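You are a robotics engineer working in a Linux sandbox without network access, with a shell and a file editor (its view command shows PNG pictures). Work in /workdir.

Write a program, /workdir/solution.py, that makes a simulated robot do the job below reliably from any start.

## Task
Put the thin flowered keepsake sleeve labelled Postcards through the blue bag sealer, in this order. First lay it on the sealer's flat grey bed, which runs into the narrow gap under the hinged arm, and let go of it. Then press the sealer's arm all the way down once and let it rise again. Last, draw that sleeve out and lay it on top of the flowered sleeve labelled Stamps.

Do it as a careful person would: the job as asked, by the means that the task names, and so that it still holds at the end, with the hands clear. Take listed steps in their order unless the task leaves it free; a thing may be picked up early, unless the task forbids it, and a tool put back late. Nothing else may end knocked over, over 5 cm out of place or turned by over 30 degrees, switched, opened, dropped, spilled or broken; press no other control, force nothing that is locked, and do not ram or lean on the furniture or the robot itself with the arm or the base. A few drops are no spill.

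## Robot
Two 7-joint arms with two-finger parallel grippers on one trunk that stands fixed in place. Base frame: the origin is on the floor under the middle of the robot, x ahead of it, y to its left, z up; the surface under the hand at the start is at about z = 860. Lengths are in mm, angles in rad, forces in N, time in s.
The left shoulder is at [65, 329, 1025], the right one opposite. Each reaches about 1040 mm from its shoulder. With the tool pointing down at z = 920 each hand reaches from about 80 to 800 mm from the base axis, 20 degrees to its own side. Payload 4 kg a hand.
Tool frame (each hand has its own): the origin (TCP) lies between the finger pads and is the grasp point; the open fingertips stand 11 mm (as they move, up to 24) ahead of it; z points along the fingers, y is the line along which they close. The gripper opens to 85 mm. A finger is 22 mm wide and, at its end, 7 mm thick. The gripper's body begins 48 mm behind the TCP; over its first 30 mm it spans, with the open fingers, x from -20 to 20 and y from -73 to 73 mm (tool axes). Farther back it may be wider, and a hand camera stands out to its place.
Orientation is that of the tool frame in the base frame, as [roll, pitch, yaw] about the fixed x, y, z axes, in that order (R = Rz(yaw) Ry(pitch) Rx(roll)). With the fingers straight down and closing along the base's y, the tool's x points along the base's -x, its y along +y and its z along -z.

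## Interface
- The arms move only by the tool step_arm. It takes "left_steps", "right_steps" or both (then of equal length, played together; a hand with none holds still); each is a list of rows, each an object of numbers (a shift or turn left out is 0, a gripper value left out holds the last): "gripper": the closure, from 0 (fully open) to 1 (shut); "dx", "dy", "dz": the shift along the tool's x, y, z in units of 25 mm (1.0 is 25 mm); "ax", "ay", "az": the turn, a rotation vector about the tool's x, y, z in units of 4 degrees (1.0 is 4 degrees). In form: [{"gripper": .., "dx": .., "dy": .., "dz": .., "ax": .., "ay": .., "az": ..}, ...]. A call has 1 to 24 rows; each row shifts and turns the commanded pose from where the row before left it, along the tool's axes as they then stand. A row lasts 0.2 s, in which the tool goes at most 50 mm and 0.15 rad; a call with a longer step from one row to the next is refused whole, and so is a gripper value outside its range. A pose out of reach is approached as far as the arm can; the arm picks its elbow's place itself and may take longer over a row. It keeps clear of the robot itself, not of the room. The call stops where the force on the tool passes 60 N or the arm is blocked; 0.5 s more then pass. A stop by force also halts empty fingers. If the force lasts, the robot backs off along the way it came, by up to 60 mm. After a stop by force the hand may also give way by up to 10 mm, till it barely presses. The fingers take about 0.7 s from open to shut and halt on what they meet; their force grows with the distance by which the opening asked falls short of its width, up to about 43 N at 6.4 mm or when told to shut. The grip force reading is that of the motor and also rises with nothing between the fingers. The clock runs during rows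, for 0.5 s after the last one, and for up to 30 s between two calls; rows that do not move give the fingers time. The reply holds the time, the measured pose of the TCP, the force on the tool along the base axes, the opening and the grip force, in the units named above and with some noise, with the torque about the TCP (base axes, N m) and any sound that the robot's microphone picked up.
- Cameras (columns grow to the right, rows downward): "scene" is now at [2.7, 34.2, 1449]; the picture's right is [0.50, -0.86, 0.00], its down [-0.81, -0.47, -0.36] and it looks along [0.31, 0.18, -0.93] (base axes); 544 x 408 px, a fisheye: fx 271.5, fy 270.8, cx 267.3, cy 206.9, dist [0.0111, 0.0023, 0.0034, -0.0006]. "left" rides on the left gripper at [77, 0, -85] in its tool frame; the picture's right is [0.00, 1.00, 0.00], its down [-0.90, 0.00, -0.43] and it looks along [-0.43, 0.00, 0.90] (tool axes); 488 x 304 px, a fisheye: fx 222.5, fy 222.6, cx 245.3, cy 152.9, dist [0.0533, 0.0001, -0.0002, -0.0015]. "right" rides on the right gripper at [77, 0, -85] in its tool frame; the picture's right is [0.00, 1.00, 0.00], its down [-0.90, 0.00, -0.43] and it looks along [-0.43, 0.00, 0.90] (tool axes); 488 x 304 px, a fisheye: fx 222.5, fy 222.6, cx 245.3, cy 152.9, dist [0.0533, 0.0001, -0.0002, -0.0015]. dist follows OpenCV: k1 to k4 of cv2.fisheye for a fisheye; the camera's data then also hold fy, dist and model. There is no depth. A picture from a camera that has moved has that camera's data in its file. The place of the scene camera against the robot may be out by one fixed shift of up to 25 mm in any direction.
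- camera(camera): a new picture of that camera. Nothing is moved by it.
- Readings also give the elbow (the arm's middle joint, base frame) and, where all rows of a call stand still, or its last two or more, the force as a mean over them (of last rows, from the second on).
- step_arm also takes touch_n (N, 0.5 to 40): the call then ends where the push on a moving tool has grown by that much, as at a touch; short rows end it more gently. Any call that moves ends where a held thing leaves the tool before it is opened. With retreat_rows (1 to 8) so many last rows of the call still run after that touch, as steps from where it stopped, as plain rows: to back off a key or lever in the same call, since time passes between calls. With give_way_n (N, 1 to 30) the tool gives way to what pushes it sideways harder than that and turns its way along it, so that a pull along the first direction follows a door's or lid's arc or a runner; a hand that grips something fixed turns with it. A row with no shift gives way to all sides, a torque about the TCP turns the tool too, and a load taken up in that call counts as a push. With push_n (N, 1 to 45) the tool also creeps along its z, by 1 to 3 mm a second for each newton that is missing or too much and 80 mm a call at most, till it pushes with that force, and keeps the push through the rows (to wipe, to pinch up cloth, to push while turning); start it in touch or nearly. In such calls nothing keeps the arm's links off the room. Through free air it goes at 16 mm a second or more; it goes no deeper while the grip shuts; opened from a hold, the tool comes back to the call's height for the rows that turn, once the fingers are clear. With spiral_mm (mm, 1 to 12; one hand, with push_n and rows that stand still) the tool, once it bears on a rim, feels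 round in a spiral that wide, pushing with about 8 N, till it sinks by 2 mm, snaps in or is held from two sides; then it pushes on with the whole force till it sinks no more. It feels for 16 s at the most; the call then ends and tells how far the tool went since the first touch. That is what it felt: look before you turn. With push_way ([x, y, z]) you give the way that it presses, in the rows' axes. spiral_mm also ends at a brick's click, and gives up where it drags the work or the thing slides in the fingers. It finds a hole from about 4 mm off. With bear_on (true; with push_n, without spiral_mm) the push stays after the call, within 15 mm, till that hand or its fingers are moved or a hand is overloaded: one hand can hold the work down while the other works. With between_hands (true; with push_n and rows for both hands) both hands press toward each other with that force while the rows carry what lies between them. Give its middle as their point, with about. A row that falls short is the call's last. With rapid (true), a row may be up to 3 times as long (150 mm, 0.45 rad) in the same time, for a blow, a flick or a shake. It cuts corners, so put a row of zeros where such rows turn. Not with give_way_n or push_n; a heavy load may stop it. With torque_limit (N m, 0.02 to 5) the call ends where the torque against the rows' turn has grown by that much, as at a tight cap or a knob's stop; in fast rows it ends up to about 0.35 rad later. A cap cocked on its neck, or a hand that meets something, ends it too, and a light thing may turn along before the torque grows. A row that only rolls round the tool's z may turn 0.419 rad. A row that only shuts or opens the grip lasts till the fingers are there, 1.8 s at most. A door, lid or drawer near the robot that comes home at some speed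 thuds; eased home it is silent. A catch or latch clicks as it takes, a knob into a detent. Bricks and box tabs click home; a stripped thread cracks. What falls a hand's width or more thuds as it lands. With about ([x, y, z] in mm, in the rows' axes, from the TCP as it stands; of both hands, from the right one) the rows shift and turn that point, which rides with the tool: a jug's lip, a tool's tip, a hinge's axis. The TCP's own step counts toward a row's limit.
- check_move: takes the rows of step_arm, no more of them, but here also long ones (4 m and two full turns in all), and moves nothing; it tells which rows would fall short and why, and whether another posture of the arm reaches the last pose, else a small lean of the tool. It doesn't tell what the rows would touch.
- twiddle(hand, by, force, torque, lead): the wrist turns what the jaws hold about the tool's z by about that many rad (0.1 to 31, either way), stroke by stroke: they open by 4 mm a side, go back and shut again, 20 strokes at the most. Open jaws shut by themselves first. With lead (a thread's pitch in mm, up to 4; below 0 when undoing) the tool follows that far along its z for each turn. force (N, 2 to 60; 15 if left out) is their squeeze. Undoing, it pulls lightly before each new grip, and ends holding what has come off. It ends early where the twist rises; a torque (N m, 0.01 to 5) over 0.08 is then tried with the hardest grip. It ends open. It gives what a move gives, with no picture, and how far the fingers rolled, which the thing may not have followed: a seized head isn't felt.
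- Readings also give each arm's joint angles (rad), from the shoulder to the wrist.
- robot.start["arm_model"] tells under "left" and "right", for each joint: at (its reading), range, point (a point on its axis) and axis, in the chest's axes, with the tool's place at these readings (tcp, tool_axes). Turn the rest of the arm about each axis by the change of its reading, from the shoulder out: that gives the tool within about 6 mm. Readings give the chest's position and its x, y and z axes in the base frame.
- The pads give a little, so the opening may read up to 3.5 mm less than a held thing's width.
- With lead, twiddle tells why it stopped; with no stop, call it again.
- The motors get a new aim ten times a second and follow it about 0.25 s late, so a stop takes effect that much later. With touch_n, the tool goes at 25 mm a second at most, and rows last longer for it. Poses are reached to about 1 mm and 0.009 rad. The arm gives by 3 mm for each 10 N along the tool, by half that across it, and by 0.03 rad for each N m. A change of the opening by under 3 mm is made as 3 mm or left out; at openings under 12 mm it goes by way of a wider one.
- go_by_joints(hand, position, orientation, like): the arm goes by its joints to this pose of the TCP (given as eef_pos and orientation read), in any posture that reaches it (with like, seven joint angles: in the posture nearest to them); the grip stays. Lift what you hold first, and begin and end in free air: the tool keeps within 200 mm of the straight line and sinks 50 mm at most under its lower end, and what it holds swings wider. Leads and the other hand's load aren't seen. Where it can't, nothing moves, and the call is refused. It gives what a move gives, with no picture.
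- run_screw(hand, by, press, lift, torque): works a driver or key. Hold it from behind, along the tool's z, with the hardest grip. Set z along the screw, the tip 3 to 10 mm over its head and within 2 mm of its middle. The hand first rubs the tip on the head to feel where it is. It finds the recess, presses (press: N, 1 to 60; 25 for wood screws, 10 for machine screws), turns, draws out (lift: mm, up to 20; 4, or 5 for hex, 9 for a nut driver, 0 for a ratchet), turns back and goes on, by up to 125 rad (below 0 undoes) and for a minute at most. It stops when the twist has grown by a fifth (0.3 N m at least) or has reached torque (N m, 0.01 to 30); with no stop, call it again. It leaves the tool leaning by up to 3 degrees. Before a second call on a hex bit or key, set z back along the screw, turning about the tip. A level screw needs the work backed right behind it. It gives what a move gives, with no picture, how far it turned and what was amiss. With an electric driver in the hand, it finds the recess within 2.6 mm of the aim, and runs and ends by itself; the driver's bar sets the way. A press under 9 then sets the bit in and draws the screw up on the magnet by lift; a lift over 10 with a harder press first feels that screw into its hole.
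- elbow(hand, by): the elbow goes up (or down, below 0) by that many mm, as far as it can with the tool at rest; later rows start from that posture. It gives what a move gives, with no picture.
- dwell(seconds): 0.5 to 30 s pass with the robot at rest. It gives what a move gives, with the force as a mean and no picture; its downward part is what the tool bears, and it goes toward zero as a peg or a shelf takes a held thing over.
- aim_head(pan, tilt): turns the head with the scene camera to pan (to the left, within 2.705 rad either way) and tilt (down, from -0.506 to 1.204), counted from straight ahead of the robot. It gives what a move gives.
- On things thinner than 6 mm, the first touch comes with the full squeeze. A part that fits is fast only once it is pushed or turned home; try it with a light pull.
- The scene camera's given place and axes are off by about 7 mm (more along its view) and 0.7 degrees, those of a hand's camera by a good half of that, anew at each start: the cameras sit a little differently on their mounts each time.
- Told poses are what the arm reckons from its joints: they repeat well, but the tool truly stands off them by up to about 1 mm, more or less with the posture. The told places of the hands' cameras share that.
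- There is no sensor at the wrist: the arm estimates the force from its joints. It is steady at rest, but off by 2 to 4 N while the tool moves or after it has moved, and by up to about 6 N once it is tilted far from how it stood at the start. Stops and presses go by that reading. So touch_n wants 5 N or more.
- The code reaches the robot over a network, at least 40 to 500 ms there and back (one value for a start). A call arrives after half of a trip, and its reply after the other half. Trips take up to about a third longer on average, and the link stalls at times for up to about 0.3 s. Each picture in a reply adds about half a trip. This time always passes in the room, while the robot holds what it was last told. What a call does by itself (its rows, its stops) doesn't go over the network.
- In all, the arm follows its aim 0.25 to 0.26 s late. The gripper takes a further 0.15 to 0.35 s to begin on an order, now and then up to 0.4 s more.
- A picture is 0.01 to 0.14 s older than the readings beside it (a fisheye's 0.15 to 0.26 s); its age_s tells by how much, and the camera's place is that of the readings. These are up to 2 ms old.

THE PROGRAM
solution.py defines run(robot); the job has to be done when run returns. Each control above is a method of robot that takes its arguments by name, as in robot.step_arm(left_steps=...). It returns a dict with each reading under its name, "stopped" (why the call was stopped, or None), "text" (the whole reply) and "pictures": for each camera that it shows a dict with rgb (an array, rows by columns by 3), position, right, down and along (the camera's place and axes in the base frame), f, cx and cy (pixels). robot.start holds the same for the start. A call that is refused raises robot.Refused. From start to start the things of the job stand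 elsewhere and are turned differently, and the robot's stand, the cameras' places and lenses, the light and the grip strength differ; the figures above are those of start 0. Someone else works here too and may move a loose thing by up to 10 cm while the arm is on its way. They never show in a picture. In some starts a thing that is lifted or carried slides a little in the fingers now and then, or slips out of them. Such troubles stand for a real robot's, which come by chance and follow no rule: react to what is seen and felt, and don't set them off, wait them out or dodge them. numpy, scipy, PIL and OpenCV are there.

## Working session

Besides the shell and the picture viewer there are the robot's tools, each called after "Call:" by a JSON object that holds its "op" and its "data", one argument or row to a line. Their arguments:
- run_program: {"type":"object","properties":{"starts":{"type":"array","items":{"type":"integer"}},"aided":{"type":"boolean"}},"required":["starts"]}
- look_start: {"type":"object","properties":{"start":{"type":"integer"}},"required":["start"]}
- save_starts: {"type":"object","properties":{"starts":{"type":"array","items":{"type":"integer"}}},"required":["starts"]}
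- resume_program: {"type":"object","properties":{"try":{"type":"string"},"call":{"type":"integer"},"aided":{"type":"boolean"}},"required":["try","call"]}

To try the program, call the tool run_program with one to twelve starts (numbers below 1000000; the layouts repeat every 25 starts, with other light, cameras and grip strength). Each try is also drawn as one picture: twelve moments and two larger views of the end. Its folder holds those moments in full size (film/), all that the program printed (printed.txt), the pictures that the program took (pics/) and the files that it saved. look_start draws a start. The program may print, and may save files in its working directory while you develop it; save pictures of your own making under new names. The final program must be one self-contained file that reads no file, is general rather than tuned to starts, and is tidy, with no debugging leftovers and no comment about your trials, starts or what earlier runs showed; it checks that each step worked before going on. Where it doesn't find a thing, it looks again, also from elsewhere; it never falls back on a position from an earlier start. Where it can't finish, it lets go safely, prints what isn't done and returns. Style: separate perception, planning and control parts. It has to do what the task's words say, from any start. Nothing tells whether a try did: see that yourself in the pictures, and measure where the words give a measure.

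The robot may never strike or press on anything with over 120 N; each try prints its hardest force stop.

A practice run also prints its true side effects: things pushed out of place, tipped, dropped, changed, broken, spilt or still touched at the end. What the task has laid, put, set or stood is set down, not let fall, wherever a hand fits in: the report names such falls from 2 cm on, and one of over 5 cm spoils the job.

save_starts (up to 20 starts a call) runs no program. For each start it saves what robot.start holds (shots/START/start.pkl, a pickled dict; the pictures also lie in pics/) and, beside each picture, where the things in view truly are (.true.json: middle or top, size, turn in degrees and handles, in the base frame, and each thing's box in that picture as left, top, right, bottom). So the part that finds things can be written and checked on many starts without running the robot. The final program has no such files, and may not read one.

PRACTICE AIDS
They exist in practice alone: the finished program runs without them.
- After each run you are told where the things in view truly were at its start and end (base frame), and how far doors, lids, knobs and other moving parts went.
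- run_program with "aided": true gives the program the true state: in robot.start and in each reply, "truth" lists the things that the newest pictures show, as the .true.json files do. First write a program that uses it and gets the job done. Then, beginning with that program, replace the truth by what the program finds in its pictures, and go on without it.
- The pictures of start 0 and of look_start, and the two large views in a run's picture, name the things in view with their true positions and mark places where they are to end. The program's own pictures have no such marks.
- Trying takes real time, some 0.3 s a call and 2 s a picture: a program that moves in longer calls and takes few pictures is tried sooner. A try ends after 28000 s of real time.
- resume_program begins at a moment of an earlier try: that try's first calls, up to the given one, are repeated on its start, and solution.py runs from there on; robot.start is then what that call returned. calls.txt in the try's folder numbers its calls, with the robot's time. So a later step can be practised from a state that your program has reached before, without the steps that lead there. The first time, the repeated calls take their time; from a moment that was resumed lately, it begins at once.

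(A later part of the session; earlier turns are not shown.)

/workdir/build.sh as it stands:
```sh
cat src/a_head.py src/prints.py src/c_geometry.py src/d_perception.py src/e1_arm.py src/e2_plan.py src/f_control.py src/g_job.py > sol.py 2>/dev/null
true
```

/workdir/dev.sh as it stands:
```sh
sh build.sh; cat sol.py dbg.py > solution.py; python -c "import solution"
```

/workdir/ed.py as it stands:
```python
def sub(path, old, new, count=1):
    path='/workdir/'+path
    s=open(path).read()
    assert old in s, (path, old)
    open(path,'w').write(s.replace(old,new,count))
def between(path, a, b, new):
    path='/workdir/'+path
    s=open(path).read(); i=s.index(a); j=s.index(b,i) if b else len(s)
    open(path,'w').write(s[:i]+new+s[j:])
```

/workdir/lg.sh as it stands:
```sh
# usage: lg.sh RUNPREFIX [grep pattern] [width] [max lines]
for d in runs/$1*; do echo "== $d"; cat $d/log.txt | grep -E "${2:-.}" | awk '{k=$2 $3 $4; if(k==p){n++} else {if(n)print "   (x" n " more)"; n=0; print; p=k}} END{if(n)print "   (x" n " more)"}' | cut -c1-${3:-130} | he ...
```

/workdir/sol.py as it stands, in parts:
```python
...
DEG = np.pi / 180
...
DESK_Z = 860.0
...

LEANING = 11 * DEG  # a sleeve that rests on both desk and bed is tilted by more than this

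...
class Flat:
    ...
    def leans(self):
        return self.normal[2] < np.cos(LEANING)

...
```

Call:
{"op": "run_program", "data": {
  "starts": [1,2],
  "aided": true
}}

```text
start 1: the program ran to its end; ended at 255 s after 189 calls; force stops 0; side effects: none; picture: runs/040_start1/film.png
truly, at the start (base frame, mm): keepsake sleeve middle [190.0, 68.0, 861.0], turned -180.0 degrees; bag sealer bed top [390.0, 95.0, 910.0], turned 90.0 degrees; bag sealer arm middle [460.0, 101.0, 976.0], turned to -0.0 degrees (shut 0.0, open 16.0); keepsake sleeve middle [306.0, -199.0, 861.0], turned 98.0 degrees; bag sealer middle [382.0, 80.0, 902.0], turned -90.0 degrees; bag sealer timer dial middle [406.0, -55.0, 884.0], turned to 0.0 degrees (shut 0.0, open 120.0); slide viewer power switch middle [395.0, -430.0, 909.0], turned to -0.0 degrees (shut 0.0, open 40.0); bag sealer cord middle [639.0, 87.0, 875.0]; small carton middle [620.0, -120.0, 1560.0], turned -89.0 degrees; bag sealer plug middle [738.0, 80.0, 970.0], turned -90.0 degrees
truly, at the end (base frame, mm): keepsake sleeve middle [301.0, 155.0, 911.0], turned 159.0 degrees; bag sealer bed top [390.0, 95.0, 910.0], turned 90.0 degrees; bag sealer arm middle [460.0, 101.0, 976.0], turned to -0.0 degrees (shut 0.0, open 16.0); keepsake sleeve middle [306.0, -199.0, 861.0], turned 98.0 degrees; slide viewer focus dial middle [392.0, -515.0, 903.0], turned to 0.0 degrees (shut 0.0, open 180.0); slide viewer power switch middle [395.0, -430.0, 909.0], turned to -0.0 degrees (shut 0.0, open 40.0); slide viewer middle [490.0, -480.0, 945.0], turned -90.0 degrees; bag sealer middle [383.0, 80.0, 902.0], turned -90.0 degrees; photo slide middle [310.0, -650.0, 865.0], turned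 -90.0 degrees; photo slide middle [250.0, -650.0, 865.0], turned -90.0 degrees; photo slide middle [310.0, -710.0, 865.0], turned -90.0 degrees; slide tray middle [280.0, -710.0, 866.0], turned 90.0 degrees; photo slide middle [250.0, -710.0, 865.0], turned -90.0 degrees; bag sealer timer dial middle [407.0, -55.0, 884.0], turned to 0.0 degrees (shut 0.0, open 120.0); photo slide middle [310.0, -770.0, 865.0], turned -90.0 degrees; photo slide middle [250.0, -770.0, 865.0], turned -90.0 degrees
truly, parts that move: bag sealer arm turns from 0 (shut) to 16 (open) degrees: -0 at the start, -0 to -0 on the way, -0 at the end; bag sealer timer dial turns from 0 (shut) to 120 (open) degrees: 0 at the start, 0 to 0 on the way, 0 at the end; slide viewer power switch turns from 0 (shut) to 40 (open) degrees: -0 at the start, -0 to -0 on the way, -0 at the end; slide viewer focus dial turns from 0 (shut) to 180 (open) degrees: 0 at the start, 0 to 0 on the way, 0 at the end
Done

start 2: the program ran to its end; ended at 180 s after 150 calls; force stops 0; side effects: none; picture: runs/040_start2/film.png
truly, at the start (base frame, mm): keepsake sleeve middle [190.0, 117.0, 861.0], turned -180.0 degrees; bag sealer bed top [390.0, 145.0, 910.0], turned 90.0 degrees; bag sealer arm middle [460.0, 151.0, 976.0], turned to -0.0 degrees (shut 0.0, open 16.0); keepsake sleeve middle [393.0, -226.0, 861.0], turned 101.0 degrees; bag sealer middle [382.0, 130.0, 902.0], turned -90.0 degrees; bag sealer timer dial middle [406.0, -5.0, 884.0], turned to 0.0 degrees (shut 0.0, open 120.0); slide viewer power switch middle [395.0, -380.0, 909.0], turned to -0.0 degrees (shut 0.0, open 40.0); bag sealer cord middle [639.0, 136.0, 875.0]; small carton middle [620.0, -70.0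, 1560.0], turned -89.0 degrees; slide viewer middle [490.0, -430.0, 945.0], turned -90.0 degrees; bag sealer plug middle [738.0, 130.0, 970.0], turned -90.0 degrees
truly, at the end (base frame, mm): keepsake sleeve middle [304.0, 206.0, 911.0], turned 160.0 degrees; bag sealer bed top [390.0, 145.0, 910.0], turned 90.0 degrees; bag sealer arm middle [460.0, 151.0, 976.0], turned to -0.0 degrees (shut 0.0, open 16.0); keepsake sleeve middle [393.0, -226.0, 861.0], turned 101.0 degrees; slide viewer focus dial middle [392.0, -465.0, 903.0], turned to 0.0 degrees (shut 0.0, open 180.0); photo slide middle [310.0, -600.0, 865.0], turned -90.0 degrees; bag sealer middle [382.0, 130.0, 902.0], turned -90.0 degrees; slide viewer power switch middle [395.0, -380.0, 909.0], turned to -0.0 degrees (shut 0.0, open 40.0); photo slide middle [250.0, -600.0, 865.0], turned -90.0 degrees; slide viewer middle [490.0, -430.0, 945.0], turned -90.0 degrees; photo slide middle [310.0, -660.0, 865.0], turned -90.0 degrees; slide tray middle [280.0, -660.0, 866.0], turned 90.0 degrees; photo slide middle [250.0, -660.0, 865.0], turned -90.0 degrees; photo slide middle [310.0, -720.0, 865.0], turned -90.0 degrees; photo slide middle [250.0, -720.0, 865.0], turned -90.0 degrees; bag sealer timer dial middle [406.0, -5.0, 884.0], turned to 0.0 degrees (shut 0.0, open 120.0)
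truly, parts that move: bag sealer arm turns from 0 (shut) to 16 (open) degrees: -0 at the start, -0 to -0 on the way, -0 at the end; bag sealer timer dial turns from 0 (shut) to 120 (open) degrees: 0 at the start, 0 to 0 on the way, 0 at the end; slide viewer power switch turns from 0 (shut) to 40 (open) degrees: -0 at the start, -0 to -0 on the way, -0 at the end; slide viewer focus dial turns from 0 (shut) to 180 (open) degrees: 0 at the start, 0 to 0 on the way, 0 at the end
Done
```

```bash
cd /workdir; for s in 1 2; do echo == $s; cut -c1-110 runs/040_start$s/log.txt | grep -v "find sealer" | tail -n +14 | head -60; done
```

```text
== 1
66#53 >> slide [238.  96.]
75#60 still left [0.6, 0.7, -2.4] -0.1 0.18
75#60 Trouble: the sleeve isn't where it was.
82#66 observe (204,95,863 y-89) sealer (457,96,910 y-0)
82#66 >> slide [237.  97.]
96#77     TRUE keepsa(237,96,861 y-90 t0)
96#77   postcards score (237,98,862 y-89 t4) 0.6
96#77 observe (237,98,863 y-89) sealer (457,96,910 y-0)
96#77 >> slide [272.  97.]
105#84 still left [2.5, -1.9, -3.3] -1.9 0.13
105#84 Trouble: the sleeve isn't where it was.
112#90   postcards score (238,98,862 y-89 t4) 0.6
112#90 observe (237,98,863 y-89) sealer (457,96,910 y-0)
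112#90 >> slide [272.  97.]
124#97 PUSHED 15
127#101     TRUE keepsa(271,95,861 y-90 t0)
127#101   postcards score (271,97,864 y-90 t2) 0.4
130#105   postcards score (270,97,871 y-89 t10) 0.31
130#105 observe (271,97,863 y-89) sealer (457,96,910 y-0)
130#105 >> slide [177. 200.]
139#112 still left [17.1, -14.7, -14.4] -12.5 0.02
139#112 Trouble: the sleeve isn't where it was.
146#118   postcards score (270,96,870 y-89 t11) 0.32
146#118 observe (270,96,870 y-89 t11) sealer (458,96,910 y-0)
146#118 >> level [330.  97. 937.]
163#129   postcards score (270,96,871 y-89 t11) 0.31
163#129 observe (270,96,871 y-89 t11) sealer (458,96,910 y-0)
163#129 >> level [330.  97. 937.]
180#140     TRUE bag se(383,80,902 y0 t0)
180#140   postcards score (270,96,870 y-89 t10) 0.32
180#140 observe (271,96,863 y-89) sealer (458,96,910 y-0)
180#140 >> slide [177. 200.]
195#151     TRUE keepsa(225,96,861 y-90 t0)
195#151 observe (226,98,863 y-89) sealer (458,96,910 y-0)
195#151 >> slide [177. 200.]
204#158 still left [0.2, 0.5, -2.2] -0.1 0.42
213#164     TRUE keepsa(176,200,861 y-90 t0)
218#168 measure_sealer (459,96,910 y0)
218#168 observe (175,201,863 y-89) sealer (458,96,910 y-0)
218#168 >> carry_to_bed [ 71. -49.] h75
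227#174 still left [1.0, -0.3, 0.5] -0.0 0.97
235#177 pinch w 2.6 q [1.3, 1.2, -0.5, 1.6, 0.4, 2.0, 1.3]
239#180     TRUE keepsa(179,205,938 y-90 t6)
239#180 in_hand None expected (175,202,941 y-89 t6)
255#189     TRUE keepsa(301,155,911 y-111 t0)
255#189 observe (300,156,913 y-110) sealer (458,97,910 y0)
255#189 Done
== 2
60#53 >> slide [238. 145.]
68#60     TRUE keepsa(204,144,861 y-90 t0)
68#60 still left [1.8, -1.6, -2.0] -0.4 0.45
74#66     TRUE keepsa(238,144,861 y-90 t0)
74#66   postcards score (237,143,862 y-90 t4) 0.6
74#66 observe (237,143,863 y-90) sealer (458,143,910 y-0)
74#66 >> slide [283. 144.]
82#73 still left [2.9, -1.9, -3.0] -1.6 0.12
82#73 Trouble: the sleeve isn't where it was.
89#79   postcards score (237,144,863 y-90 t3) 0.59
89#79 observe (237,143,863 y-90) sealer (458,143,910 y-0)
89#79 >> slide [283. 144.]
100#86 PUSHED 25
102#90     TRUE keepsa(282,144,861 y-90 t0)
102#90   postcards score (280,143,866 y-90 t2) 0.31
105#94   postcards score (282,144,867 y-89 t5) 0.24
105#94 observe (282,144,863 y-89) sealer (458,143,910 y-0)
105#94 >> slide [180. 220.]
114#101     TRUE keepsa(283,144,861 y-90 t0)
114#101 still left [3.7, -1.1, -2.5] -0.9 0.22
121#107     TRUE keepsa(233,144,861 y-90 t0)
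121#107 observe (233,143,863 y-90) sealer (458,143,910 y-1)
121#107 >> slide [180. 220.]
129#114 still left [1.9, -0.9, -1.9] -0.5 0.44
133#115 SHORT left [172. 202. 887.] [171. 220. 884.] [0.3, -0.1, -0.5, 2.5, -0.0, 0.7, 2.5]
133#115 Trouble: the left arm fell short of its aim.
139#121     TRUE keepsa(181,204,861 y-90 t0)
146#129 measure_sealer (459,143,910 y-0)
146#129 observe (180,204,863 y-90) sealer (458,143,910 y-0)
146#129 >> carry_to_bed [ 74. -51.] h80
155#135 still left [0.6, 0.1, 0.2] -0.1 0.98
163#138 pinch w 2.6 q [1.3, 1.2, -0.5, 1.6, 0.4, 2.0, 1.3]
166#141     TRUE keepsa(182,208,936 y-90 t6)
166#141 in_hand None expected (180,206,938 y-90 t6)
180#150     TRUE keepsa(304,206,911 y-110 t0)
180#150 observe (304,205,913 y-110) sealer (458,143,910 y-0)
180#150 Done
```

```bash
cd /workdir; python - <<'E'
from ed import sub
sub("src/c_geometry.py","LEANING = 11 * DEG  # a sleeve that rests on both desk and bed is tilted by more than this","# A sleeve that rests on both desk and bed is tilted by more than this, with its middle higher than this.\nLEANING_TILT, LEANING_Z = 11 * DEG, DESK_Z + 18")
sub("src/c_geometry.py","return self.normal[2] < np.cos(LEANING)","return self.normal[2] < np.cos(LEANING_TILT) and self.z > LEANING_Z")
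E
grep -n "LEANING" src/*.py; sh dev.sh; cp sol.py keep/v4.py; tail -5 solution.py
```

```text
src/c_geometry.py:8:LEANING_TILT, LEANING_Z = 11 * DEG, DESK_Z + 18
src/c_geometry.py:67:        return self.normal[2] < np.cos(LEANING_TILT) and self.z > LEANING_Z
        _log("SHORT", self.side, self.pose[0], poses[-1][0], np.round(self.read("joint angles"), 1).tolist()); raise
Arm.settle = _settle2
_run = run
def run(robot):
    _run(_Spy(robot)); _log("end")
```

Call:
{"op": "run_program", "data": {
  "starts": [75,76,77,78,79,80,81,82,83,84,85,86]
}}

```text
start 75: the program ran to its end; ended at 309 s after 230 calls; force stops 0; side effects: none; picture: runs/041_start75/film.png
truly, at the start (base frame, mm): keepsake sleeve middle [242.0, 149.0, 861.0], turned 1.0 degrees; bag sealer bed top [440.0, 195.0, 910.0], turned 90.0 degrees; bag sealer arm middle [510.0, 201.0, 976.0], turned to -0.0 degrees (shut 0.0, open 16.0); keepsake sleeve middle [330.0, -182.0, 861.0], turned 109.0 degrees; bag sealer timer dial middle [456.0, 45.0, 884.0], turned to 0.0 degrees (shut 0.0, open 120.0); slide viewer power switch middle [445.0, -330.0, 909.0], turned to -0.0 degrees (shut 0.0, open 40.0); bag sealer middle [432.0, 180.0, 902.0], turned -90.0 degrees; slide viewer middle [540.0, -380.0, 945.0], turned -90.0 degrees; slide viewer focus dial middle [442.0, -415.0, 903.0], turned to 0.0 degrees (shut 0.0, open 180.0)
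truly, at the end (base frame, mm): keepsake sleeve middle [329.0, -175.0, 864.0], turned -95.0 degrees; bag sealer bed top [440.0, 195.0, 910.0], turned 90.0 degrees; bag sealer arm middle [510.0, 201.0, 976.0], turned to -0.0 degrees (shut 0.0, open 16.0); keepsake sleeve middle [330.0, -182.0, 861.0], turned 109.0 degrees; photo slide middle [360.0, -550.0, 865.0], turned -90.0 degrees; photo slide middle [300.0, -550.0, 865.0], turned -90.0 degrees; slide tray middle [330.0, -610.0, 866.0], turned 90.0 degrees; photo slide middle [360.0, -610.0, 865.0], turned -90.0 degrees; photo slide middle [300.0, -610.0, 865.0], turned -90.0 degrees; slide viewer focus dial middle [442.0, -415.0, 903.0], turned to 0.0 degrees (shut 0.0, open 180.0); photo slide middle [360.0, -670.0, 865.0], turned -90.0 degrees; photo slide middle [300.0, -670.0, 865.0], turned -90.0 degrees; slide viewer power switch middle [445.0, -330.0, 909.0], turned to -0.0 degrees (shut 0.0, open 40.0); slide viewer middle [540.0, -380.0, 945.0], turned -90.0 degrees; bag sealer middle [433.0, 180.0, 902.0], turned -90.0 degrees; brass bangle middle [290.0, -820.0, 866.0], turned 90.0 degrees
truly, parts that move: bag sealer arm turns from 0 (shut) to 16 (open) degrees: -0 at the start, -0 to 14.7 on the way, -0 at the end; bag sealer timer dial turns from 0 (shut) to 120 (open) degrees: 0 at the start, 0 to 0 on the way, 0 at the end; slide viewer power switch turns from 0 (shut) to 40 (open) degrees: -0 at the start, -0 to -0 on the way, -0 at the end; slide viewer focus dial turns from 0 (shut) to 180 (open) degrees: 0 at the start, 0 to 0 on the way, 0 at the end
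Done.

start 76: the program ran to its end; ended at 384 s after 279 calls; force stops 0; side effects: none; picture: runs/041_start76/film.png
truly, at the start (base frame, mm): keepsake sleeve middle [190.0, 67.0, 861.0], turned -180.0 degrees; bag sealer bed top [390.0, 95.0, 910.0], turned 90.0 degrees; bag sealer arm middle [460.0, 101.0, 976.0], turned to -0.0 degrees (shut 0.0, open 16.0); keepsake sleeve middle [306.0, -199.0, 861.0], turned 98.0 degrees; bag sealer timer dial middle [406.0, -55.0, 884.0], turned to 0.0 degrees (shut 0.0, open 120.0); bag sealer middle [382.0, 80.0, 902.0], turned -90.0 degrees; slide viewer power switch middle [395.0, -430.0, 909.0], turned to -0.0 degrees (shut 0.0, open 40.0)
truly, at the end (base frame, mm): keepsake sleeve middle [306.0, -198.0, 864.0], turned -116.0 degrees; bag sealer bed top [390.0, 95.0, 910.0], turned 90.0 degrees; bag sealer arm middle [460.0, 101.0, 976.0], turned to -0.0 degrees (shut 0.0, open 16.0); keepsake sleeve middle [306.0, -199.0, 861.0], turned 98.0 degrees; slide viewer focus dial middle [392.0, -515.0, 903.0], turned to 0.0 degrees (shut 0.0, open 180.0); slide viewer power switch middle [395.0, -430.0, 909.0], turned to -0.0 degrees (shut 0.0, open 40.0); slide viewer middle [490.0, -480.0, 945.0], turned -90.0 degrees; photo slide middle [310.0, -650.0, 865.0], turned -90.0 degrees; photo slide middle [250.0, -650.0, 865.0], turned -90.0 degrees; photo slide middle [310.0, -710.0, 865.0], turned -90.0 degrees; slide tray middle [280.0, -710.0, 866.0], turned 90.0 degrees; photo slide middle [250.0, -710.0, 865.0], turned -90.0 degrees; photo slide middle [310.0, -770.0, 865.0], turned -90.0 degrees; photo slide middle [250.0, -770.0, 865.0], turned -90.0 degrees; slide viewer plug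 middle [738.0, -600.0, 970.0], turned -90.0 degrees; bag sealer middle [383.0, 80.0, 902.0], turned -90.0 degrees
truly, parts that move: bag sealer arm turns from 0 (shut) to 16 (open) degrees: -0 at the start, -0 to 14.6 on the way, -0 at the end; bag sealer timer dial turns from 0 (shut) to 120 (open) degrees: 0 at the start, 0 to 0 on the way, 0 at the end; slide viewer power switch turns from 0 (shut) to 40 (open) degrees: -0 at the start, -0 to -0 on the way, -0 at the end; slide viewer focus dial turns from 0 (shut) to 180 (open) degrees: 0 at the start, 0 to 0 on the way, 0 at the end
Done.

start 77: the program ran to its end; ended at 394 s after 259 calls; force stops 0; side effects: none; picture: runs/041_start77/film.png
truly, at the start (base frame, mm): keepsake sleeve middle [190.0, 117.0, 861.0], turned -180.0 degrees; bag sealer bed top [390.0, 145.0, 910.0], turned 90.0 degrees; bag sealer arm middle [460.0, 151.0, 976.0], turned to -0.0 degrees (shut 0.0, open 16.0); keepsake sleeve middle [393.0, -226.0, 861.0], turned 101.0 degrees; bag sealer timer dial middle [406.0, -5.0, 884.0], turned to 0.0 degrees (shut 0.0, open 120.0); bag sealer middle [382.0, 130.0, 902.0], turned -90.0 degrees; slide viewer power switch middle [395.0, -380.0, 909.0], turned to -0.0 degrees (shut 0.0, open 40.0); bag sealer cord middle [639.0, 136.0, 875.0]; bag sealer plug middle [738.0, 130.0, 970.0], turned -90.0 degrees; slide viewer middle [490.0, -430.0, 945.0], turned -90.0 degrees; slide viewer focus dial middle [392.0, -465.0, 903.0], turned to 0.0 degrees (shut 0.0, open 180.0)
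truly, at the end (base frame, mm): keepsake sleeve middle [394.0, -238.0, 864.0], turned -85.0 degrees; bag sealer bed top [390.0, 145.0, 910.0], turned 90.0 degrees; bag sealer arm middle [460.0, 151.0, 976.0], turned to -0.0 degrees (shut 0.0, open 16.0); keepsake sleeve middle [393.0, -226.0, 861.0], turned 101.0 degrees; slide viewer focus dial middle [392.0, -465.0, 903.0], turned to 0.0 degrees (shut 0.0, open 180.0); photo slide middle [310.0, -600.0, 865.0], turned -90.0 degrees; photo slide middle [250.0, -600.0, 865.0], turned -90.0 degrees; slide viewer power switch middle [395.0, -380.0, 909.0], turned to -0.0 degrees (shut 0.0, open 40.0); slide viewer middle [490.0, -430.0, 945.0], turned -90.0 degrees; photo slide middle [310.0, -660.0, 865.0], turned -90.0 degrees; slide tray middle [280.0, -660.0, 866.0], turned 90.0 degrees; photo slide middle [250.0, -660.0, 865.0], turned -90.0 degrees; photo slide middle [310.0, -720.0, 865.0], turned -90.0 degrees; photo slide middle [250.0, -720.0, 865.0], turned -90.0 degrees; bag sealer middle [383.0, 130.0, 902.0], turned -90.0 degrees; brass bangle middle [240.0, -870.0, 866.0], turned 90.0 degrees
truly, parts that move: bag sealer arm turns from 0 (shut) to 16 (open) degrees: -0 at the start, -0 to 14.6 on the way, -0 at the end; bag sealer timer dial turns from 0 (shut) to 120 (open) degrees: 0 at the start, 0 to 0 on the way, 0 at the end; slide viewer power switch turns from 0 (shut) to 40 (open) degrees: -0 at the start, -0 to -0 on the way, -0 at the end; slide viewer focus dial turns from 0 (shut) to 180 (open) degrees: 0 at the start, 0 to 0 on the way, 0 at the end
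Done.

start 78: the program ran to its end; ended at 384 s after 294 calls; force stops 0; side effects: none; picture: runs/041_start78/film.png
truly, at the start (base frame, mm): keepsake sleeve middle [200.0, 136.0, 861.0], turned -173.0 degrees; bag sealer bed top [390.0, 95.0, 910.0], turned 90.0 degrees; bag sealer arm middle [460.0, 101.0, 976.0], turned to -0.0 degrees (shut 0.0, open 16.0); keepsake sleeve middle [334.0, -272.0, 861.0], turned 76.0 degrees; bag sealer timer dial middle [406.0, -55.0, 884.0], turned to 0.0 degrees (shut 0.0, open 120.0); bag sealer middle [382.0, 80.0, 902.0], turned -90.0 degrees; slide viewer power switch middle [395.0, -430.0, 909.0], turned to -0.0 degrees (shut 0.0, open 40.0); slide viewer middle [490.0, -480.0, 945.0], turned -90.0 degrees; bag sealer plug middle [738.0, 80.0, 970.0], turned -90.0 degrees; bag sealer cord middle [639.0, 86.0, 875.0]; slide viewer focus dial middle [392.0, -515.0, 903.0], turned to 0.0 degrees (shut 0.0, open 180.0)
truly, at the end (base frame, mm): keepsake sleeve middle [328.0, -273.0, 864.0], turned -104.0 degrees; bag sealer bed top [390.0, 95.0, 910.0], turned 90.0 degrees; bag sealer arm middle [460.0, 101.0, 976.0], turned to -0.0 degrees (shut 0.0, open 16.0); keepsake sleeve middle [334.0, -273.0, 861.0], turned 75.0 degrees; slide viewer focus dial middle [392.0, -515.0, 903.0], turned to 0.0 degrees (shut 0.0, open 180.0); slide viewer power switch middle [395.0, -430.0, 909.0], turned to -0.0 degrees (shut 0.0, open 40.0); slide viewer middle [490.0, -480.0, 945.0], turned -90.0 degrees; photo slide middle [310.0, -650.0, 865.0], turned -90.0 degrees; photo slide middle [250.0, -650.0, 865.0], turned -90.0 degrees; photo slide middle [310.0, -710.0, 865.0], turned -90.0 degrees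; slide tray middle [280.0, -710.0, 866.0], turned 90.0 degrees; photo slide middle [250.0, -710.0, 865.0], turned -90.0 degrees; photo slide middle [310.0, -770.0, 865.0], turned -90.0 degrees; photo slide middle [250.0, -770.0, 865.0], turned -90.0 degrees; slide viewer plug middle [738.0, -600.0, 970.0], turned -90.0 degrees; bag sealer middle [383.0, 80.0, 902.0], turned -90.0 degrees
truly, parts that move: bag sealer arm turns from 0 (shut) to 16 (open) degrees: -0 at the start, -0 to 14.6 on the way, -0 at the end; bag sealer timer dial turns from 0 (shut) to 120 (open) degrees: 0 at the start, 0 to 0 on the way, 0 at the end; slide viewer power switch turns from 0 (shut) to 40 (open) degrees: -0 at the start, -0 to -0 on the way, -0 at the end; slide viewer focus dial turns from 0 (shut) to 180 (open) degrees: 0 at the start, 0 to 0 on the way, 0 at the end
Done.

start 79: the program ran to its end; ended at 332 s after 223 calls; force stops 0; side effects: none; picture: runs/041_start79/film.png
truly, at the start (base frame, mm): keepsake sleeve middle [250.0, 151.0, 861.0], turned -9.0 degrees; bag sealer bed top [440.0, 145.0, 910.0], turned 90.0 degrees; bag sealer arm middle [510.0, 151.0, 976.0], turned to -0.0 degrees (shut 0.0, open 16.0); keepsake sleeve middle [279.0, -354.0, 861.0], turned 40.0 degrees; bag sealer timer dial middle [456.0, -5.0, 884.0], turned to 0.0 degrees (shut 0.0, open 120.0); bag sealer middle [432.0, 130.0, 902.0], turned -90.0 degrees; slide viewer power switch middle [445.0, -380.0, 909.0], turned to -0.0 degrees (shut 0.0, open 40.0); slide viewer middle [540.0, -430.0, 945.0], turned -90.0 degrees; slide viewer focus dial middle [442.0, -465.0, 903.0], turned to 0.0 degrees (shut 0.0, open 180.0)
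truly, at the end (base frame, mm): keepsake sleeve middle [286.0, -342.0, 864.0], turned -115.0 degrees; bag sealer bed top [440.0, 145.0, 910.0], turned 90.0 degrees; bag sealer arm middle [510.0, 151.0, 976.0], turned to -0.0 degrees (shut 0.0, open 16.0); keepsake sleeve middle [279.0, -354.0, 861.0], turned 40.0 degrees; slide viewer focus dial middle [442.0, -465.0, 903.0], turned to 0.0 degrees (shut 0.0, open 180.0); photo slide middle [360.0, -600.0, 865.0], turned -90.0 degrees; photo slide middle [300.0, -600.0, 865.0], turned -90.0 degrees; slide tray middle [330.0, -660.0, 866.0], turned 90.0 degrees; photo slide middle [360.0, -660.0, 865.0], turned -90.0 degrees; photo slide middle [300.0, -660.0, 865.0], turned -90.0 degrees; slide viewer power switch middle [445.0, -380.0, 909.0], turned to -0.0 degrees (shut 0.0, open 40.0); photo slide middle [360.0, -720.0, 865.0], turned -90.0 degrees; photo slide middle [300.0, -720.0, 865.0], turned -90.0 degrees; slide viewer middle [540.0, -430.0, 945.0], turned -90.0 degrees; bag sealer middle [433.0, 130.0, 902.0], turned -90.0 degrees; brass bangle middle [290.0, -870.0, 866.0], turned 90.0 degrees
truly, parts that move: bag sealer arm turns from 0 (shut) to 16 (open) degrees: -0 at the start, -0 to 14.7 on the way, -0 at the end; bag sealer timer dial turns from 0 (shut) to 120 (open) degrees: 0 at the start, 0 to 0 on the way, 0 at the end; slide viewer power switch turns from 0 (shut) to 40 (open) degrees: -0 at the start, -0 to -0 on the way, -0 at the end; slide viewer focus dial turns from 0 (shut) to 180 (open) degrees: 0 at the start, 0 to 0 on the way, 0 at the end
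Done.

start 80: the program ran to its end; ended at 460 s after 251 calls; force stops 0; side effects: none; picture: runs/041_start80/film.png
truly, at the start (base frame, mm): keepsake sleeve middle [190.0, 117.0, 861.0], turned -180.0 degrees; bag sealer bed top [390.0, 145.0, 910.0], turned 90.0 degrees; bag sealer arm middle [460.0, 151.0, 976.0], turned to -0.0 degrees (shut 0.0, open 16.0); keepsake sleeve middle [488.0, -185.0, 861.0], turned 23.0 degrees; bag sealer middle [382.0, 130.0, 902.0], turned -90.0 degrees; bag sealer timer dial middle [406.0, -5.0, 884.0], turned to 0.0 degrees (shut 0.0, open 120.0); bag sealer cord middle [639.0, 136.0, 875.0]; slide viewer power switch middle [395.0, -380.0, 909.0], turned to -0.0 degrees (shut 0.0, open 40.0); bag sealer plug middle [738.0, 130.0, 970.0], turned -90.0 degrees; slide viewer middle [490.0, -430.0, 945.0], turned -90.0 degrees
truly, at the end (base frame, mm): keepsake sleeve middle [483.0, -184.0, 864.0], turned 4.0 degrees; bag sealer bed top [390.0, 145.0, 910.0], turned 90.0 degrees; bag sealer arm middle [460.0, 151.0, 976.0], turned to -0.0 degrees (shut 0.0, open 16.0); keepsake sleeve middle [488.0, -185.0, 861.0], turned 23.0 degrees; slide viewer focus dial middle [392.0, -465.0, 903.0], turned to 0.0 degrees (shut 0.0, open 180.0); photo slide middle [310.0, -600.0, 865.0], turned -90.0 degrees; photo slide middle [250.0, -600.0, 865.0], turned -90.0 degrees; slide viewer power switch middle [395.0, -380.0, 909.0], turned to -0.0 degrees (shut 0.0, open 40.0); photo slide middle [310.0, -660.0, 865.0], turned -90.0 degrees; slide viewer middle [490.0, -430.0, 945.0], turned -90.0 degrees; slide tray middle [280.0, -660.0, 866.0], turned 90.0 degrees; photo slide middle [250.0, -660.0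, 865.0], turned -90.0 degrees; photo slide middle [310.0, -720.0, 865.0], turned -90.0 degrees; photo slide middle [250.0, -720.0, 865.0], turned -90.0 degrees; bag sealer middle [383.0, 130.0, 902.0], turned -90.0 degrees; slide viewer plug middle [738.0, -550.0, 970.0], turned -90.0 degrees
truly, parts that move: bag sealer arm turns from 0 (shut) to 16 (open) degrees: -0 at the start, -0 to 14.6 on the way, -0 at the end; bag sealer timer dial turns from 0 (shut) to 120 (open) degrees: 0 at the start, 0 to 0 on the way, 0 at the end; slide viewer power switch turns from 0 (shut) to 40 (open) degrees: -0 at the start, -0 to -0 on the way, -0 at the end; slide viewer focus dial turns from 0 (shut) to 180 (open) degrees: 0 at the start, 0 to 0 on the way, 0 at the end
Done.

start 81: the program ran to its end; ended at 369 s after 249 calls; force stops 0; side effects: none; picture: runs/041_start81/film.png
truly, at the start (base frame, mm): keepsake sleeve middle [240.0, 118.0, 861.0], turned -180.0 degrees; bag sealer bed top [440.0, 145.0, 910.0], turned 90.0 degrees; bag sealer arm middle [510.0, 151.0, 976.0], turned to -0.0 degrees (shut 0.0, open 16.0); keepsake sleeve middle [487.0, -171.0, 861.0], turned 11.0 degrees; bag sealer middle [432.0, 130.0, 902.0], turned -90.0 degrees; bag sealer timer dial middle [456.0, -5.0, 884.0], turned to 0.0 degrees (shut 0.0, open 120.0); slide viewer power switch middle [445.0, -380.0, 909.0], turned to -0.0 degrees (shut 0.0, open 40.0)
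truly, at the end (base frame, mm): keepsake sleeve middle [482.0, -169.0, 864.0], turned 10.0 degrees; bag sealer bed top [440.0, 145.0, 910.0], turned 90.0 degrees; bag sealer arm middle [510.0, 151.0, 976.0], turned to -0.0 degrees (shut 0.0, open 16.0); keepsake sleeve middle [487.0, -171.0, 861.0], turned 11.0 degrees; slide viewer focus dial middle [442.0, -465.0, 903.0], turned to 0.0 degrees (shut 0.0, open 180.0); photo slide middle [300.0, -600.0, 865.0], turned -90.0 degrees; photo slide middle [360.0, -600.0, 865.0], turned -90.0 degrees; photo slide middle [300.0, -660.0, 865.0], turned -90.0 degrees; slide tray middle [330.0, -660.0, 866.0], turned 90.0 degrees; photo slide middle [360.0, -660.0, 865.0], turned -90.0 degrees; slide viewer power switch middle [445.0, -380.0, 909.0], turned to -0.0 degrees (shut 0.0, open 40.0); photo slide middle [300.0, -720.0, 865.0], turned -90.0 degrees; photo slide middle [360.0, -720.0, 865.0], turned -90.0 degrees; slide viewer middle [540.0, -430.0, 945.0], turned -90.0 degrees; bag sealer middle [432.0, 130.0, 902.0], turned -90.0 degrees; brass bangle middle [290.0, -870.0, 866.0], turned 90.0 degrees
truly, parts that move: bag sealer arm turns from 0 (shut) to 16 (open) degrees: -0 at the start, -0 to 14.7 on the way, -0 at the end; bag sealer timer dial turns from 0 (shut) to 120 (open) degrees: 0 at the start, 0 to 0 on the way, 0 at the end; slide viewer power switch turns from 0 (shut) to 40 (open) degrees: -0 at the start, -0 to -0 on the way, -0 at the end; slide viewer focus dial turns from 0 (shut) to 180 (open) degrees: 0 at the start, 0 to 0 on the way, 0 at the end
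Done.

start 82: the program ran to its end; ended at 354 s after 249 calls; force stops 0; side effects: none; picture: runs/041_start82/film.png
truly, at the start (base frame, mm): keepsake sleeve middle [240.0, 117.0, 861.0], turned -180.0 degrees; bag sealer bed top [440.0, 145.0, 910.0], turned 90.0 degrees; bag sealer arm middle [510.0, 151.0, 976.0], turned to -0.0 degrees (shut 0.0, open 16.0); keepsake sleeve middle [284.0, -244.0, 861.0], turned 115.0 degrees; bag sealer timer dial middle [456.0, -5.0, 884.0], turned to 0.0 degrees (shut 0.0, open 120.0); bag sealer middle [432.0, 130.0, 902.0], turned -90.0 degrees; slide viewer power switch middle [445.0, -380.0, 909.0], turned to -0.0 degrees (shut 0.0, open 40.0)
truly, at the end (base frame, mm): keepsake sleeve middle [281.0, -236.0, 864.0], turned -96.0 degrees; bag sealer bed top [440.0, 145.0, 910.0], turned 90.0 degrees; bag sealer arm middle [510.0, 151.0, 976.0], turned to -0.0 degrees (shut 0.0, open 16.0); keepsake sleeve middle [284.0, -244.0, 861.0], turned 115.0 degrees; slide viewer focus dial middle [442.0, -465.0, 903.0], turned to 0.0 degrees (shut 0.0, open 180.0); photo slide middle [300.0, -600.0, 865.0], turned -90.0 degrees; photo slide middle [360.0, -600.0, 865.0], turned -90.0 degrees; photo slide middle [300.0, -660.0, 865.0], turned -90.0 degrees; slide tray middle [330.0, -660.0, 866.0], turned 90.0 degrees; photo slide middle [360.0, -660.0, 865.0], turned -90.0 degrees; slide viewer power switch middle [445.0, -380.0, 909.0], turned to -0.0 degrees (shut 0.0, open 40.0); photo slide middle [300.0, -720.0, 865.0], turned -90.0 degrees; photo slide middle [360.0, -720.0, 865.0], turned -90.0 degrees; slide viewer middle [540.0, -430.0, 945.0], turned -90.0 degrees; bag sealer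 middle [433.0, 130.0, 902.0], turned -90.0 degrees; brass bangle middle [290.0, -870.0, 866.0], turned 90.0 degrees
truly, parts that move: bag sealer arm turns from 0 (shut) to 16 (open) degrees: -0 at the start, -0 to 14.6 on the way, -0 at the end; bag sealer timer dial turns from 0 (shut) to 120 (open) degrees: 0 at the start, 0 to 0 on the way, 0 at the end; slide viewer power switch turns from 0 (shut) to 40 (open) degrees: -0 at the start, -0 to -0 on the way, -0 at the end; slide viewer focus dial turns from 0 (shut) to 180 (open) degrees: 0 at the start, 0 to 0 on the way, 0 at the end
Done.

start 83: the program ran to its end; ended at 385 s after 244 calls; force stops 0; side effects: none; picture: runs/041_start83/film.png
truly, at the start (base frame, mm): keepsake sleeve middle [190.0, 118.0, 861.0], turned -180.0 degrees; bag sealer bed top [390.0, 145.0, 910.0], turned 90.0 degrees; bag sealer arm middle [460.0, 151.0, 976.0], turned to -0.0 degrees (shut 0.0, open 16.0); keepsake sleeve middle [374.0, -200.0, 861.0], turned 95.0 degrees; bag sealer timer dial middle [406.0, -5.0, 884.0], turned to 0.0 degrees (shut 0.0, open 120.0); bag sealer middle [382.0, 130.0, 902.0], turned -90.0 degrees; slide viewer power switch middle [395.0, -380.0, 909.0], turned to -0.0 degrees (shut 0.0, open 40.0)
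truly, at the end (base frame, mm): keepsake sleeve middle [376.0, -198.0, 864.0], turned -87.0 degrees; bag sealer bed top [390.0, 145.0, 910.0], turned 90.0 degrees; bag sealer arm middle [460.0, 151.0, 976.0], turned to -0.0 degrees (shut 0.0, open 16.0); keepsake sleeve middle [374.0, -201.0, 861.0], turned 94.0 degrees; slide viewer focus dial middle [392.0, -465.0, 903.0], turned to 0.0 degrees (shut 0.0, open 180.0); photo slide middle [310.0, -600.0, 865.0], turned -90.0 degrees; photo slide middle [250.0, -600.0, 865.0], turned -90.0 degrees; slide viewer power switch middle [395.0, -380.0, 909.0], turned to -0.0 degrees (shut 0.0, open 40.0); slide viewer middle [490.0, -430.0, 945.0], turned -90.0 degrees; photo slide middle [310.0, -660.0, 865.0], turned -90.0 degrees; slide tray middle [280.0, -660.0, 866.0], turned 90.0 degrees; photo slide middle [250.0, -660.0, 865.0], turned -90.0 degrees; photo slide middle [310.0, -720.0, 865.0], turned -90.0 degrees; photo slide middle [250.0, -720.0, 865.0], turned -90.0 degrees; bag sealer middle [382.0, 130.0, 902.0], turned -90.0 degrees; brass bangle middle [240.0, -870.0, 866.0], turned 90.0 degrees
truly, parts that move: bag sealer arm turns from 0 (shut) to 16 (open) degrees: -0 at the start, -0 to 14.6 on the way, -0 at the end; bag sealer timer dial turns from 0 (shut) to 120 (open) degrees: 0 at the start, 0 to 0 on the way, 0 at the end; slide viewer power switch turns from 0 (shut) to 40 (open) degrees: -0 at the start, -0 to -0 on the way, -0 at the end; slide viewer focus dial turns from 0 (shut) to 180 (open) degrees: 0 at the start, 0 to 0 on the way, 0 at the end
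Done.

start 84: the program ran to its end; ended at 321 s after 226 calls; force stops 0; side effects: none; picture: runs/041_start84/film.png
truly, at the start (base frame, mm): keepsake sleeve middle [191.0, 76.0, 861.0], turned -178.0 degrees; bag sealer bed top [390.0, 195.0, 910.0], turned 90.0 degrees; bag sealer arm middle [460.0, 201.0, 976.0], turned to -0.0 degrees (shut 0.0, open 16.0); keepsake sleeve middle [256.0, -158.0, 861.0], turned 116.0 degrees; bag sealer middle [382.0, 180.0, 902.0], turned -90.0 degrees; bag sealer timer dial middle [406.0, 45.0, 884.0], turned to 0.0 degrees (shut 0.0, open 120.0); slide viewer power switch middle [395.0, -330.0, 909.0], turned to -0.0 degrees (shut 0.0, open 40.0); bag sealer cord middle [639.0, 186.0, 875.0]
truly, at the end (base frame, mm): keepsake sleeve middle [256.0, -151.0, 864.0], turned -101.0 degrees; bag sealer bed top [390.0, 195.0, 910.0], turned 90.0 degrees; bag sealer arm middle [460.0, 201.0, 976.0], turned to -0.0 degrees (shut 0.0, open 16.0); keepsake sleeve middle [256.0, -158.0, 861.0], turned 116.0 degrees; photo slide middle [310.0, -550.0, 865.0], turned -90.0 degrees; slide viewer focus dial middle [392.0, -415.0, 903.0], turned to 0.0 degrees (shut 0.0, open 180.0); photo slide middle [310.0, -610.0, 865.0], turned -90.0 degrees; photo slide middle [250.0, -550.0, 865.0], turned -90.0 degrees; slide tray middle [280.0, -610.0, 866.0], turned 90.0 degrees; photo slide middle [250.0, -610.0, 865.0], turned -90.0 degrees; photo slide middle [310.0, -670.0, 865.0], turned -90.0 degrees; photo slide middle [250.0, -670.0, 865.0], turned -90.0 degrees; slide viewer middle [490.0, -380.0, 945.0], turned -90.0 degrees; slide viewer power switch middle [395.0, -330.0, 909.0], turned to -0.0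 degrees (shut 0.0, open 40.0); bag sealer middle [383.0, 180.0, 902.0], turned -90.0 degrees; brass bangle middle [240.0, -820.0, 866.0], turned 90.0 degrees
truly, parts that move: bag sealer arm turns from 0 (shut) to 16 (open) degrees: -0 at the start, -0 to 14.6 on the way, -0 at the end; bag sealer timer dial turns from 0 (shut) to 120 (open) degrees: 0 at the start, 0 to 0 on the way, 0 at the end; slide viewer power switch turns from 0 (shut) to 40 (open) degrees: -0 at the start, -0 to -0 on the way, -0 at the end; slide viewer focus dial turns from 0 (shut) to 180 (open) degrees: 0 at the start, 0 to 0 on the way, 0 at the end; ultrasonic cleaner lid turns from 0 (shut) to 100 (open) degrees: -0 at the start, -0 to -0 on the way, -0 at the end
Done.

start 85: the program ran to its end; ended at 396 s after 252 calls; force stops 0; side effects: none; picture: runs/041_start85/film.png
truly, at the start (base frame, mm): keepsake sleeve middle [240.0, 118.0, 861.0], turned -180.0 degrees; bag sealer bed top [440.0, 145.0, 910.0], turned 90.0 degrees; bag sealer arm middle [510.0, 151.0, 976.0], turned to -0.0 degrees (shut 0.0, open 16.0); keepsake sleeve middle [287.0, -372.0, 861.0], turned -18.0 degrees; bag sealer middle [432.0, 130.0, 902.0], turned -90.0 degrees; slide viewer power switch middle [445.0, -380.0, 909.0], turned to -0.0 degrees (shut 0.0, open 40.0); bag sealer timer dial middle [456.0, -5.0, 884.0], turned to 0.0 degrees (shut 0.0, open 120.0); slide viewer focus dial middle [442.0, -465.0, 903.0], turned to 0.0 degrees (shut 0.0, open 180.0); slide viewer middle [540.0, -430.0, 945.0], turned -90.0 degrees
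truly, at the end (base frame, mm): keepsake sleeve middle [292.0, -376.0, 864.0], turned -46.0 degrees; bag sealer bed top [440.0, 145.0, 910.0], turned 90.0 degrees; bag sealer arm middle [510.0, 151.0, 976.0], turned to -0.0 degrees (shut 0.0, open 16.0); keepsake sleeve middle [287.0, -372.0, 861.0], turned -18.0 degrees; slide viewer focus dial middle [442.0, -465.0, 903.0], turned to 0.0 degrees (shut 0.0, open 180.0); photo slide middle [300.0, -600.0, 865.0], turned -90.0 degrees; photo slide middle [360.0, -600.0, 865.0], turned -90.0 degrees; photo slide middle [300.0, -660.0, 865.0], turned -90.0 degrees; slide tray middle [330.0, -660.0, 866.0], turned 90.0 degrees; photo slide middle [360.0, -660.0, 865.0], turned -90.0 degrees; slide viewer power switch middle [445.0, -380.0, 909.0], turned to -0.0 degrees (shut 0.0, open 40.0); photo slide middle [300.0, -720.0, 865.0], turned -90.0 degrees; photo slide middle [360.0, -720.0, 865.0], turned -90.0 degrees; slide viewer middle [540.0, -430.0, 945.0], turned -90.0 degrees; bag sealer middle [432.0, 130.0, 902.0], turned -90.0 degrees; brass bangle middle [290.0, -870.0, 866.0], turned 90.0 degrees
truly, parts that move: bag sealer arm turns from 0 (shut) to 16 (open) degrees: -0 at the start, -0 to 14.6 on the way, -0 at the end; slide viewer power switch turns from 0 (shut) to 40 (open) degrees: -0 at the start, -0 to -0 on the way, -0 at the end; bag sealer timer dial turns from 0 (shut) to 120 (open) degrees: 0 at the start, 0 to 0 on the way, 0 at the end; slide viewer focus dial turns from 0 (shut) to 180 (open) degrees: 0 at the start, 0 to 0 on the way, 0 at the end
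Done.

start 86: the program ran to its end; ended at 335 s after 250 calls; force stops 0; side effects: none; picture: runs/041_start86/film.png
truly, at the start (base frame, mm): keepsake sleeve middle [240.0, 117.0, 861.0], turned -180.0 degrees; bag sealer bed top [440.0, 145.0, 910.0], turned 90.0 degrees; bag sealer arm middle [510.0, 151.0, 976.0], turned to -0.0 degrees (shut 0.0, open 16.0); keepsake sleeve middle [292.0, -258.0, 861.0], turned -36.0 degrees; bag sealer middle [432.0, 130.0, 902.0], turned -90.0 degrees; bag sealer timer dial middle [456.0, -5.0, 884.0], turned to 0.0 degrees (shut 0.0, open 120.0); slide viewer power switch middle [445.0, -380.0, 909.0], turned to -0.0 degrees (shut 0.0, open 40.0); bag sealer cord middle [689.0, 136.0, 875.0]; bag sealer plug middle [788.0, 130.0, 970.0], turned -90.0 degrees
truly, at the end (base frame, mm): keepsake sleeve middle [290.0, -244.0, 864.0], turned -95.0 degrees; bag sealer bed top [440.0, 145.0, 910.0], turned 90.0 degrees; bag sealer arm middle [510.0, 151.0, 976.0], turned to -0.0 degrees (shut 0.0, open 16.0); keepsake sleeve middle [292.0, -258.0, 861.0], turned -36.0 degrees; slide viewer focus dial middle [442.0, -465.0, 903.0], turned to 0.0 degrees (shut 0.0, open 180.0); photo slide middle [300.0, -600.0, 865.0], turned -90.0 degrees; photo slide middle [360.0, -600.0, 865.0], turned -90.0 degrees; slide tray middle [330.0, -660.0, 866.0], turned 90.0 degrees; photo slide middle [300.0, -660.0, 865.0], turned -90.0 degrees; photo slide middle [360.0, -660.0, 865.0], turned -90.0 degrees; slide viewer power switch middle [445.0, -380.0, 909.0], turned to -0.0 degrees (shut 0.0, open 40.0); photo slide middle [300.0, -720.0, 865.0], turned -90.0 degrees; photo slide middle [360.0, -720.0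, 865.0], turned -90.0 degrees; slide viewer middle [540.0, -430.0, 945.0], turned -90.0 degrees; bag sealer middle [433.0, 130.0, 902.0], turned -90.0 degrees; brass bangle middle [290.0, -870.0, 866.0], turned 90.0 degrees
truly, parts that move: bag sealer arm turns from 0 (shut) to 16 (open) degrees: -0 at the start, -0 to 14.6 on the way, -0 at the end; bag sealer timer dial turns from 0 (shut) to 120 (open) degrees: 0 at the start, 0 to 0 on the way, 0 at the end; slide viewer power switch turns from 0 (shut) to 40 (open) degrees: -0 at the start, -0 to -0 on the way, -0 at the end; slide viewer focus dial turns from 0 (shut) to 180 (open) degrees: 0 at the start, 0 to 0 on the way, 0 at the end
Done.
```

```bash
cd /workdir; sh lg.sh 041 'Trouble|While|STOPPED|REFUSED|HEARD|LOW|handle|SHORT' 120 10; echo; grep -h "still" runs/041*/log.txt | awk '{print $NF}' | sort -n | head -12 | tr '\n' ' '
```

```text
== runs/041_start75
236#181 handle 0.999
== runs/041_start76
141#103 Trouble: the sleeve isn't where it was.
307#230 handle 0.999
== runs/041_start77
294#197 handle 0.999
306#208 Trouble: the sleeve isn't where it was.
== runs/041_start78
310#245 handle 0.998
== runs/041_start79
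246#173 handle 0.999
== runs/041_start80
336#199 handle 1.0
== runs/041_start81
269#197 handle 0.999
== runs/041_start82
275#200 handle 1.0
== runs/041_start83
298#195 handle 0.999
== runs/041_start84
245#177 handle 0.999
== runs/041_start85
287#197 handle 0.999
312#219 REFUSED go_by_joints it found no way there; nothing moved
== runs/041_start86
261#201 handle 1.0

0.00 0.00 0.37 0.39 0.41 0.43 0.44 0.44 0.45 0.45 0.45 0.46 
```

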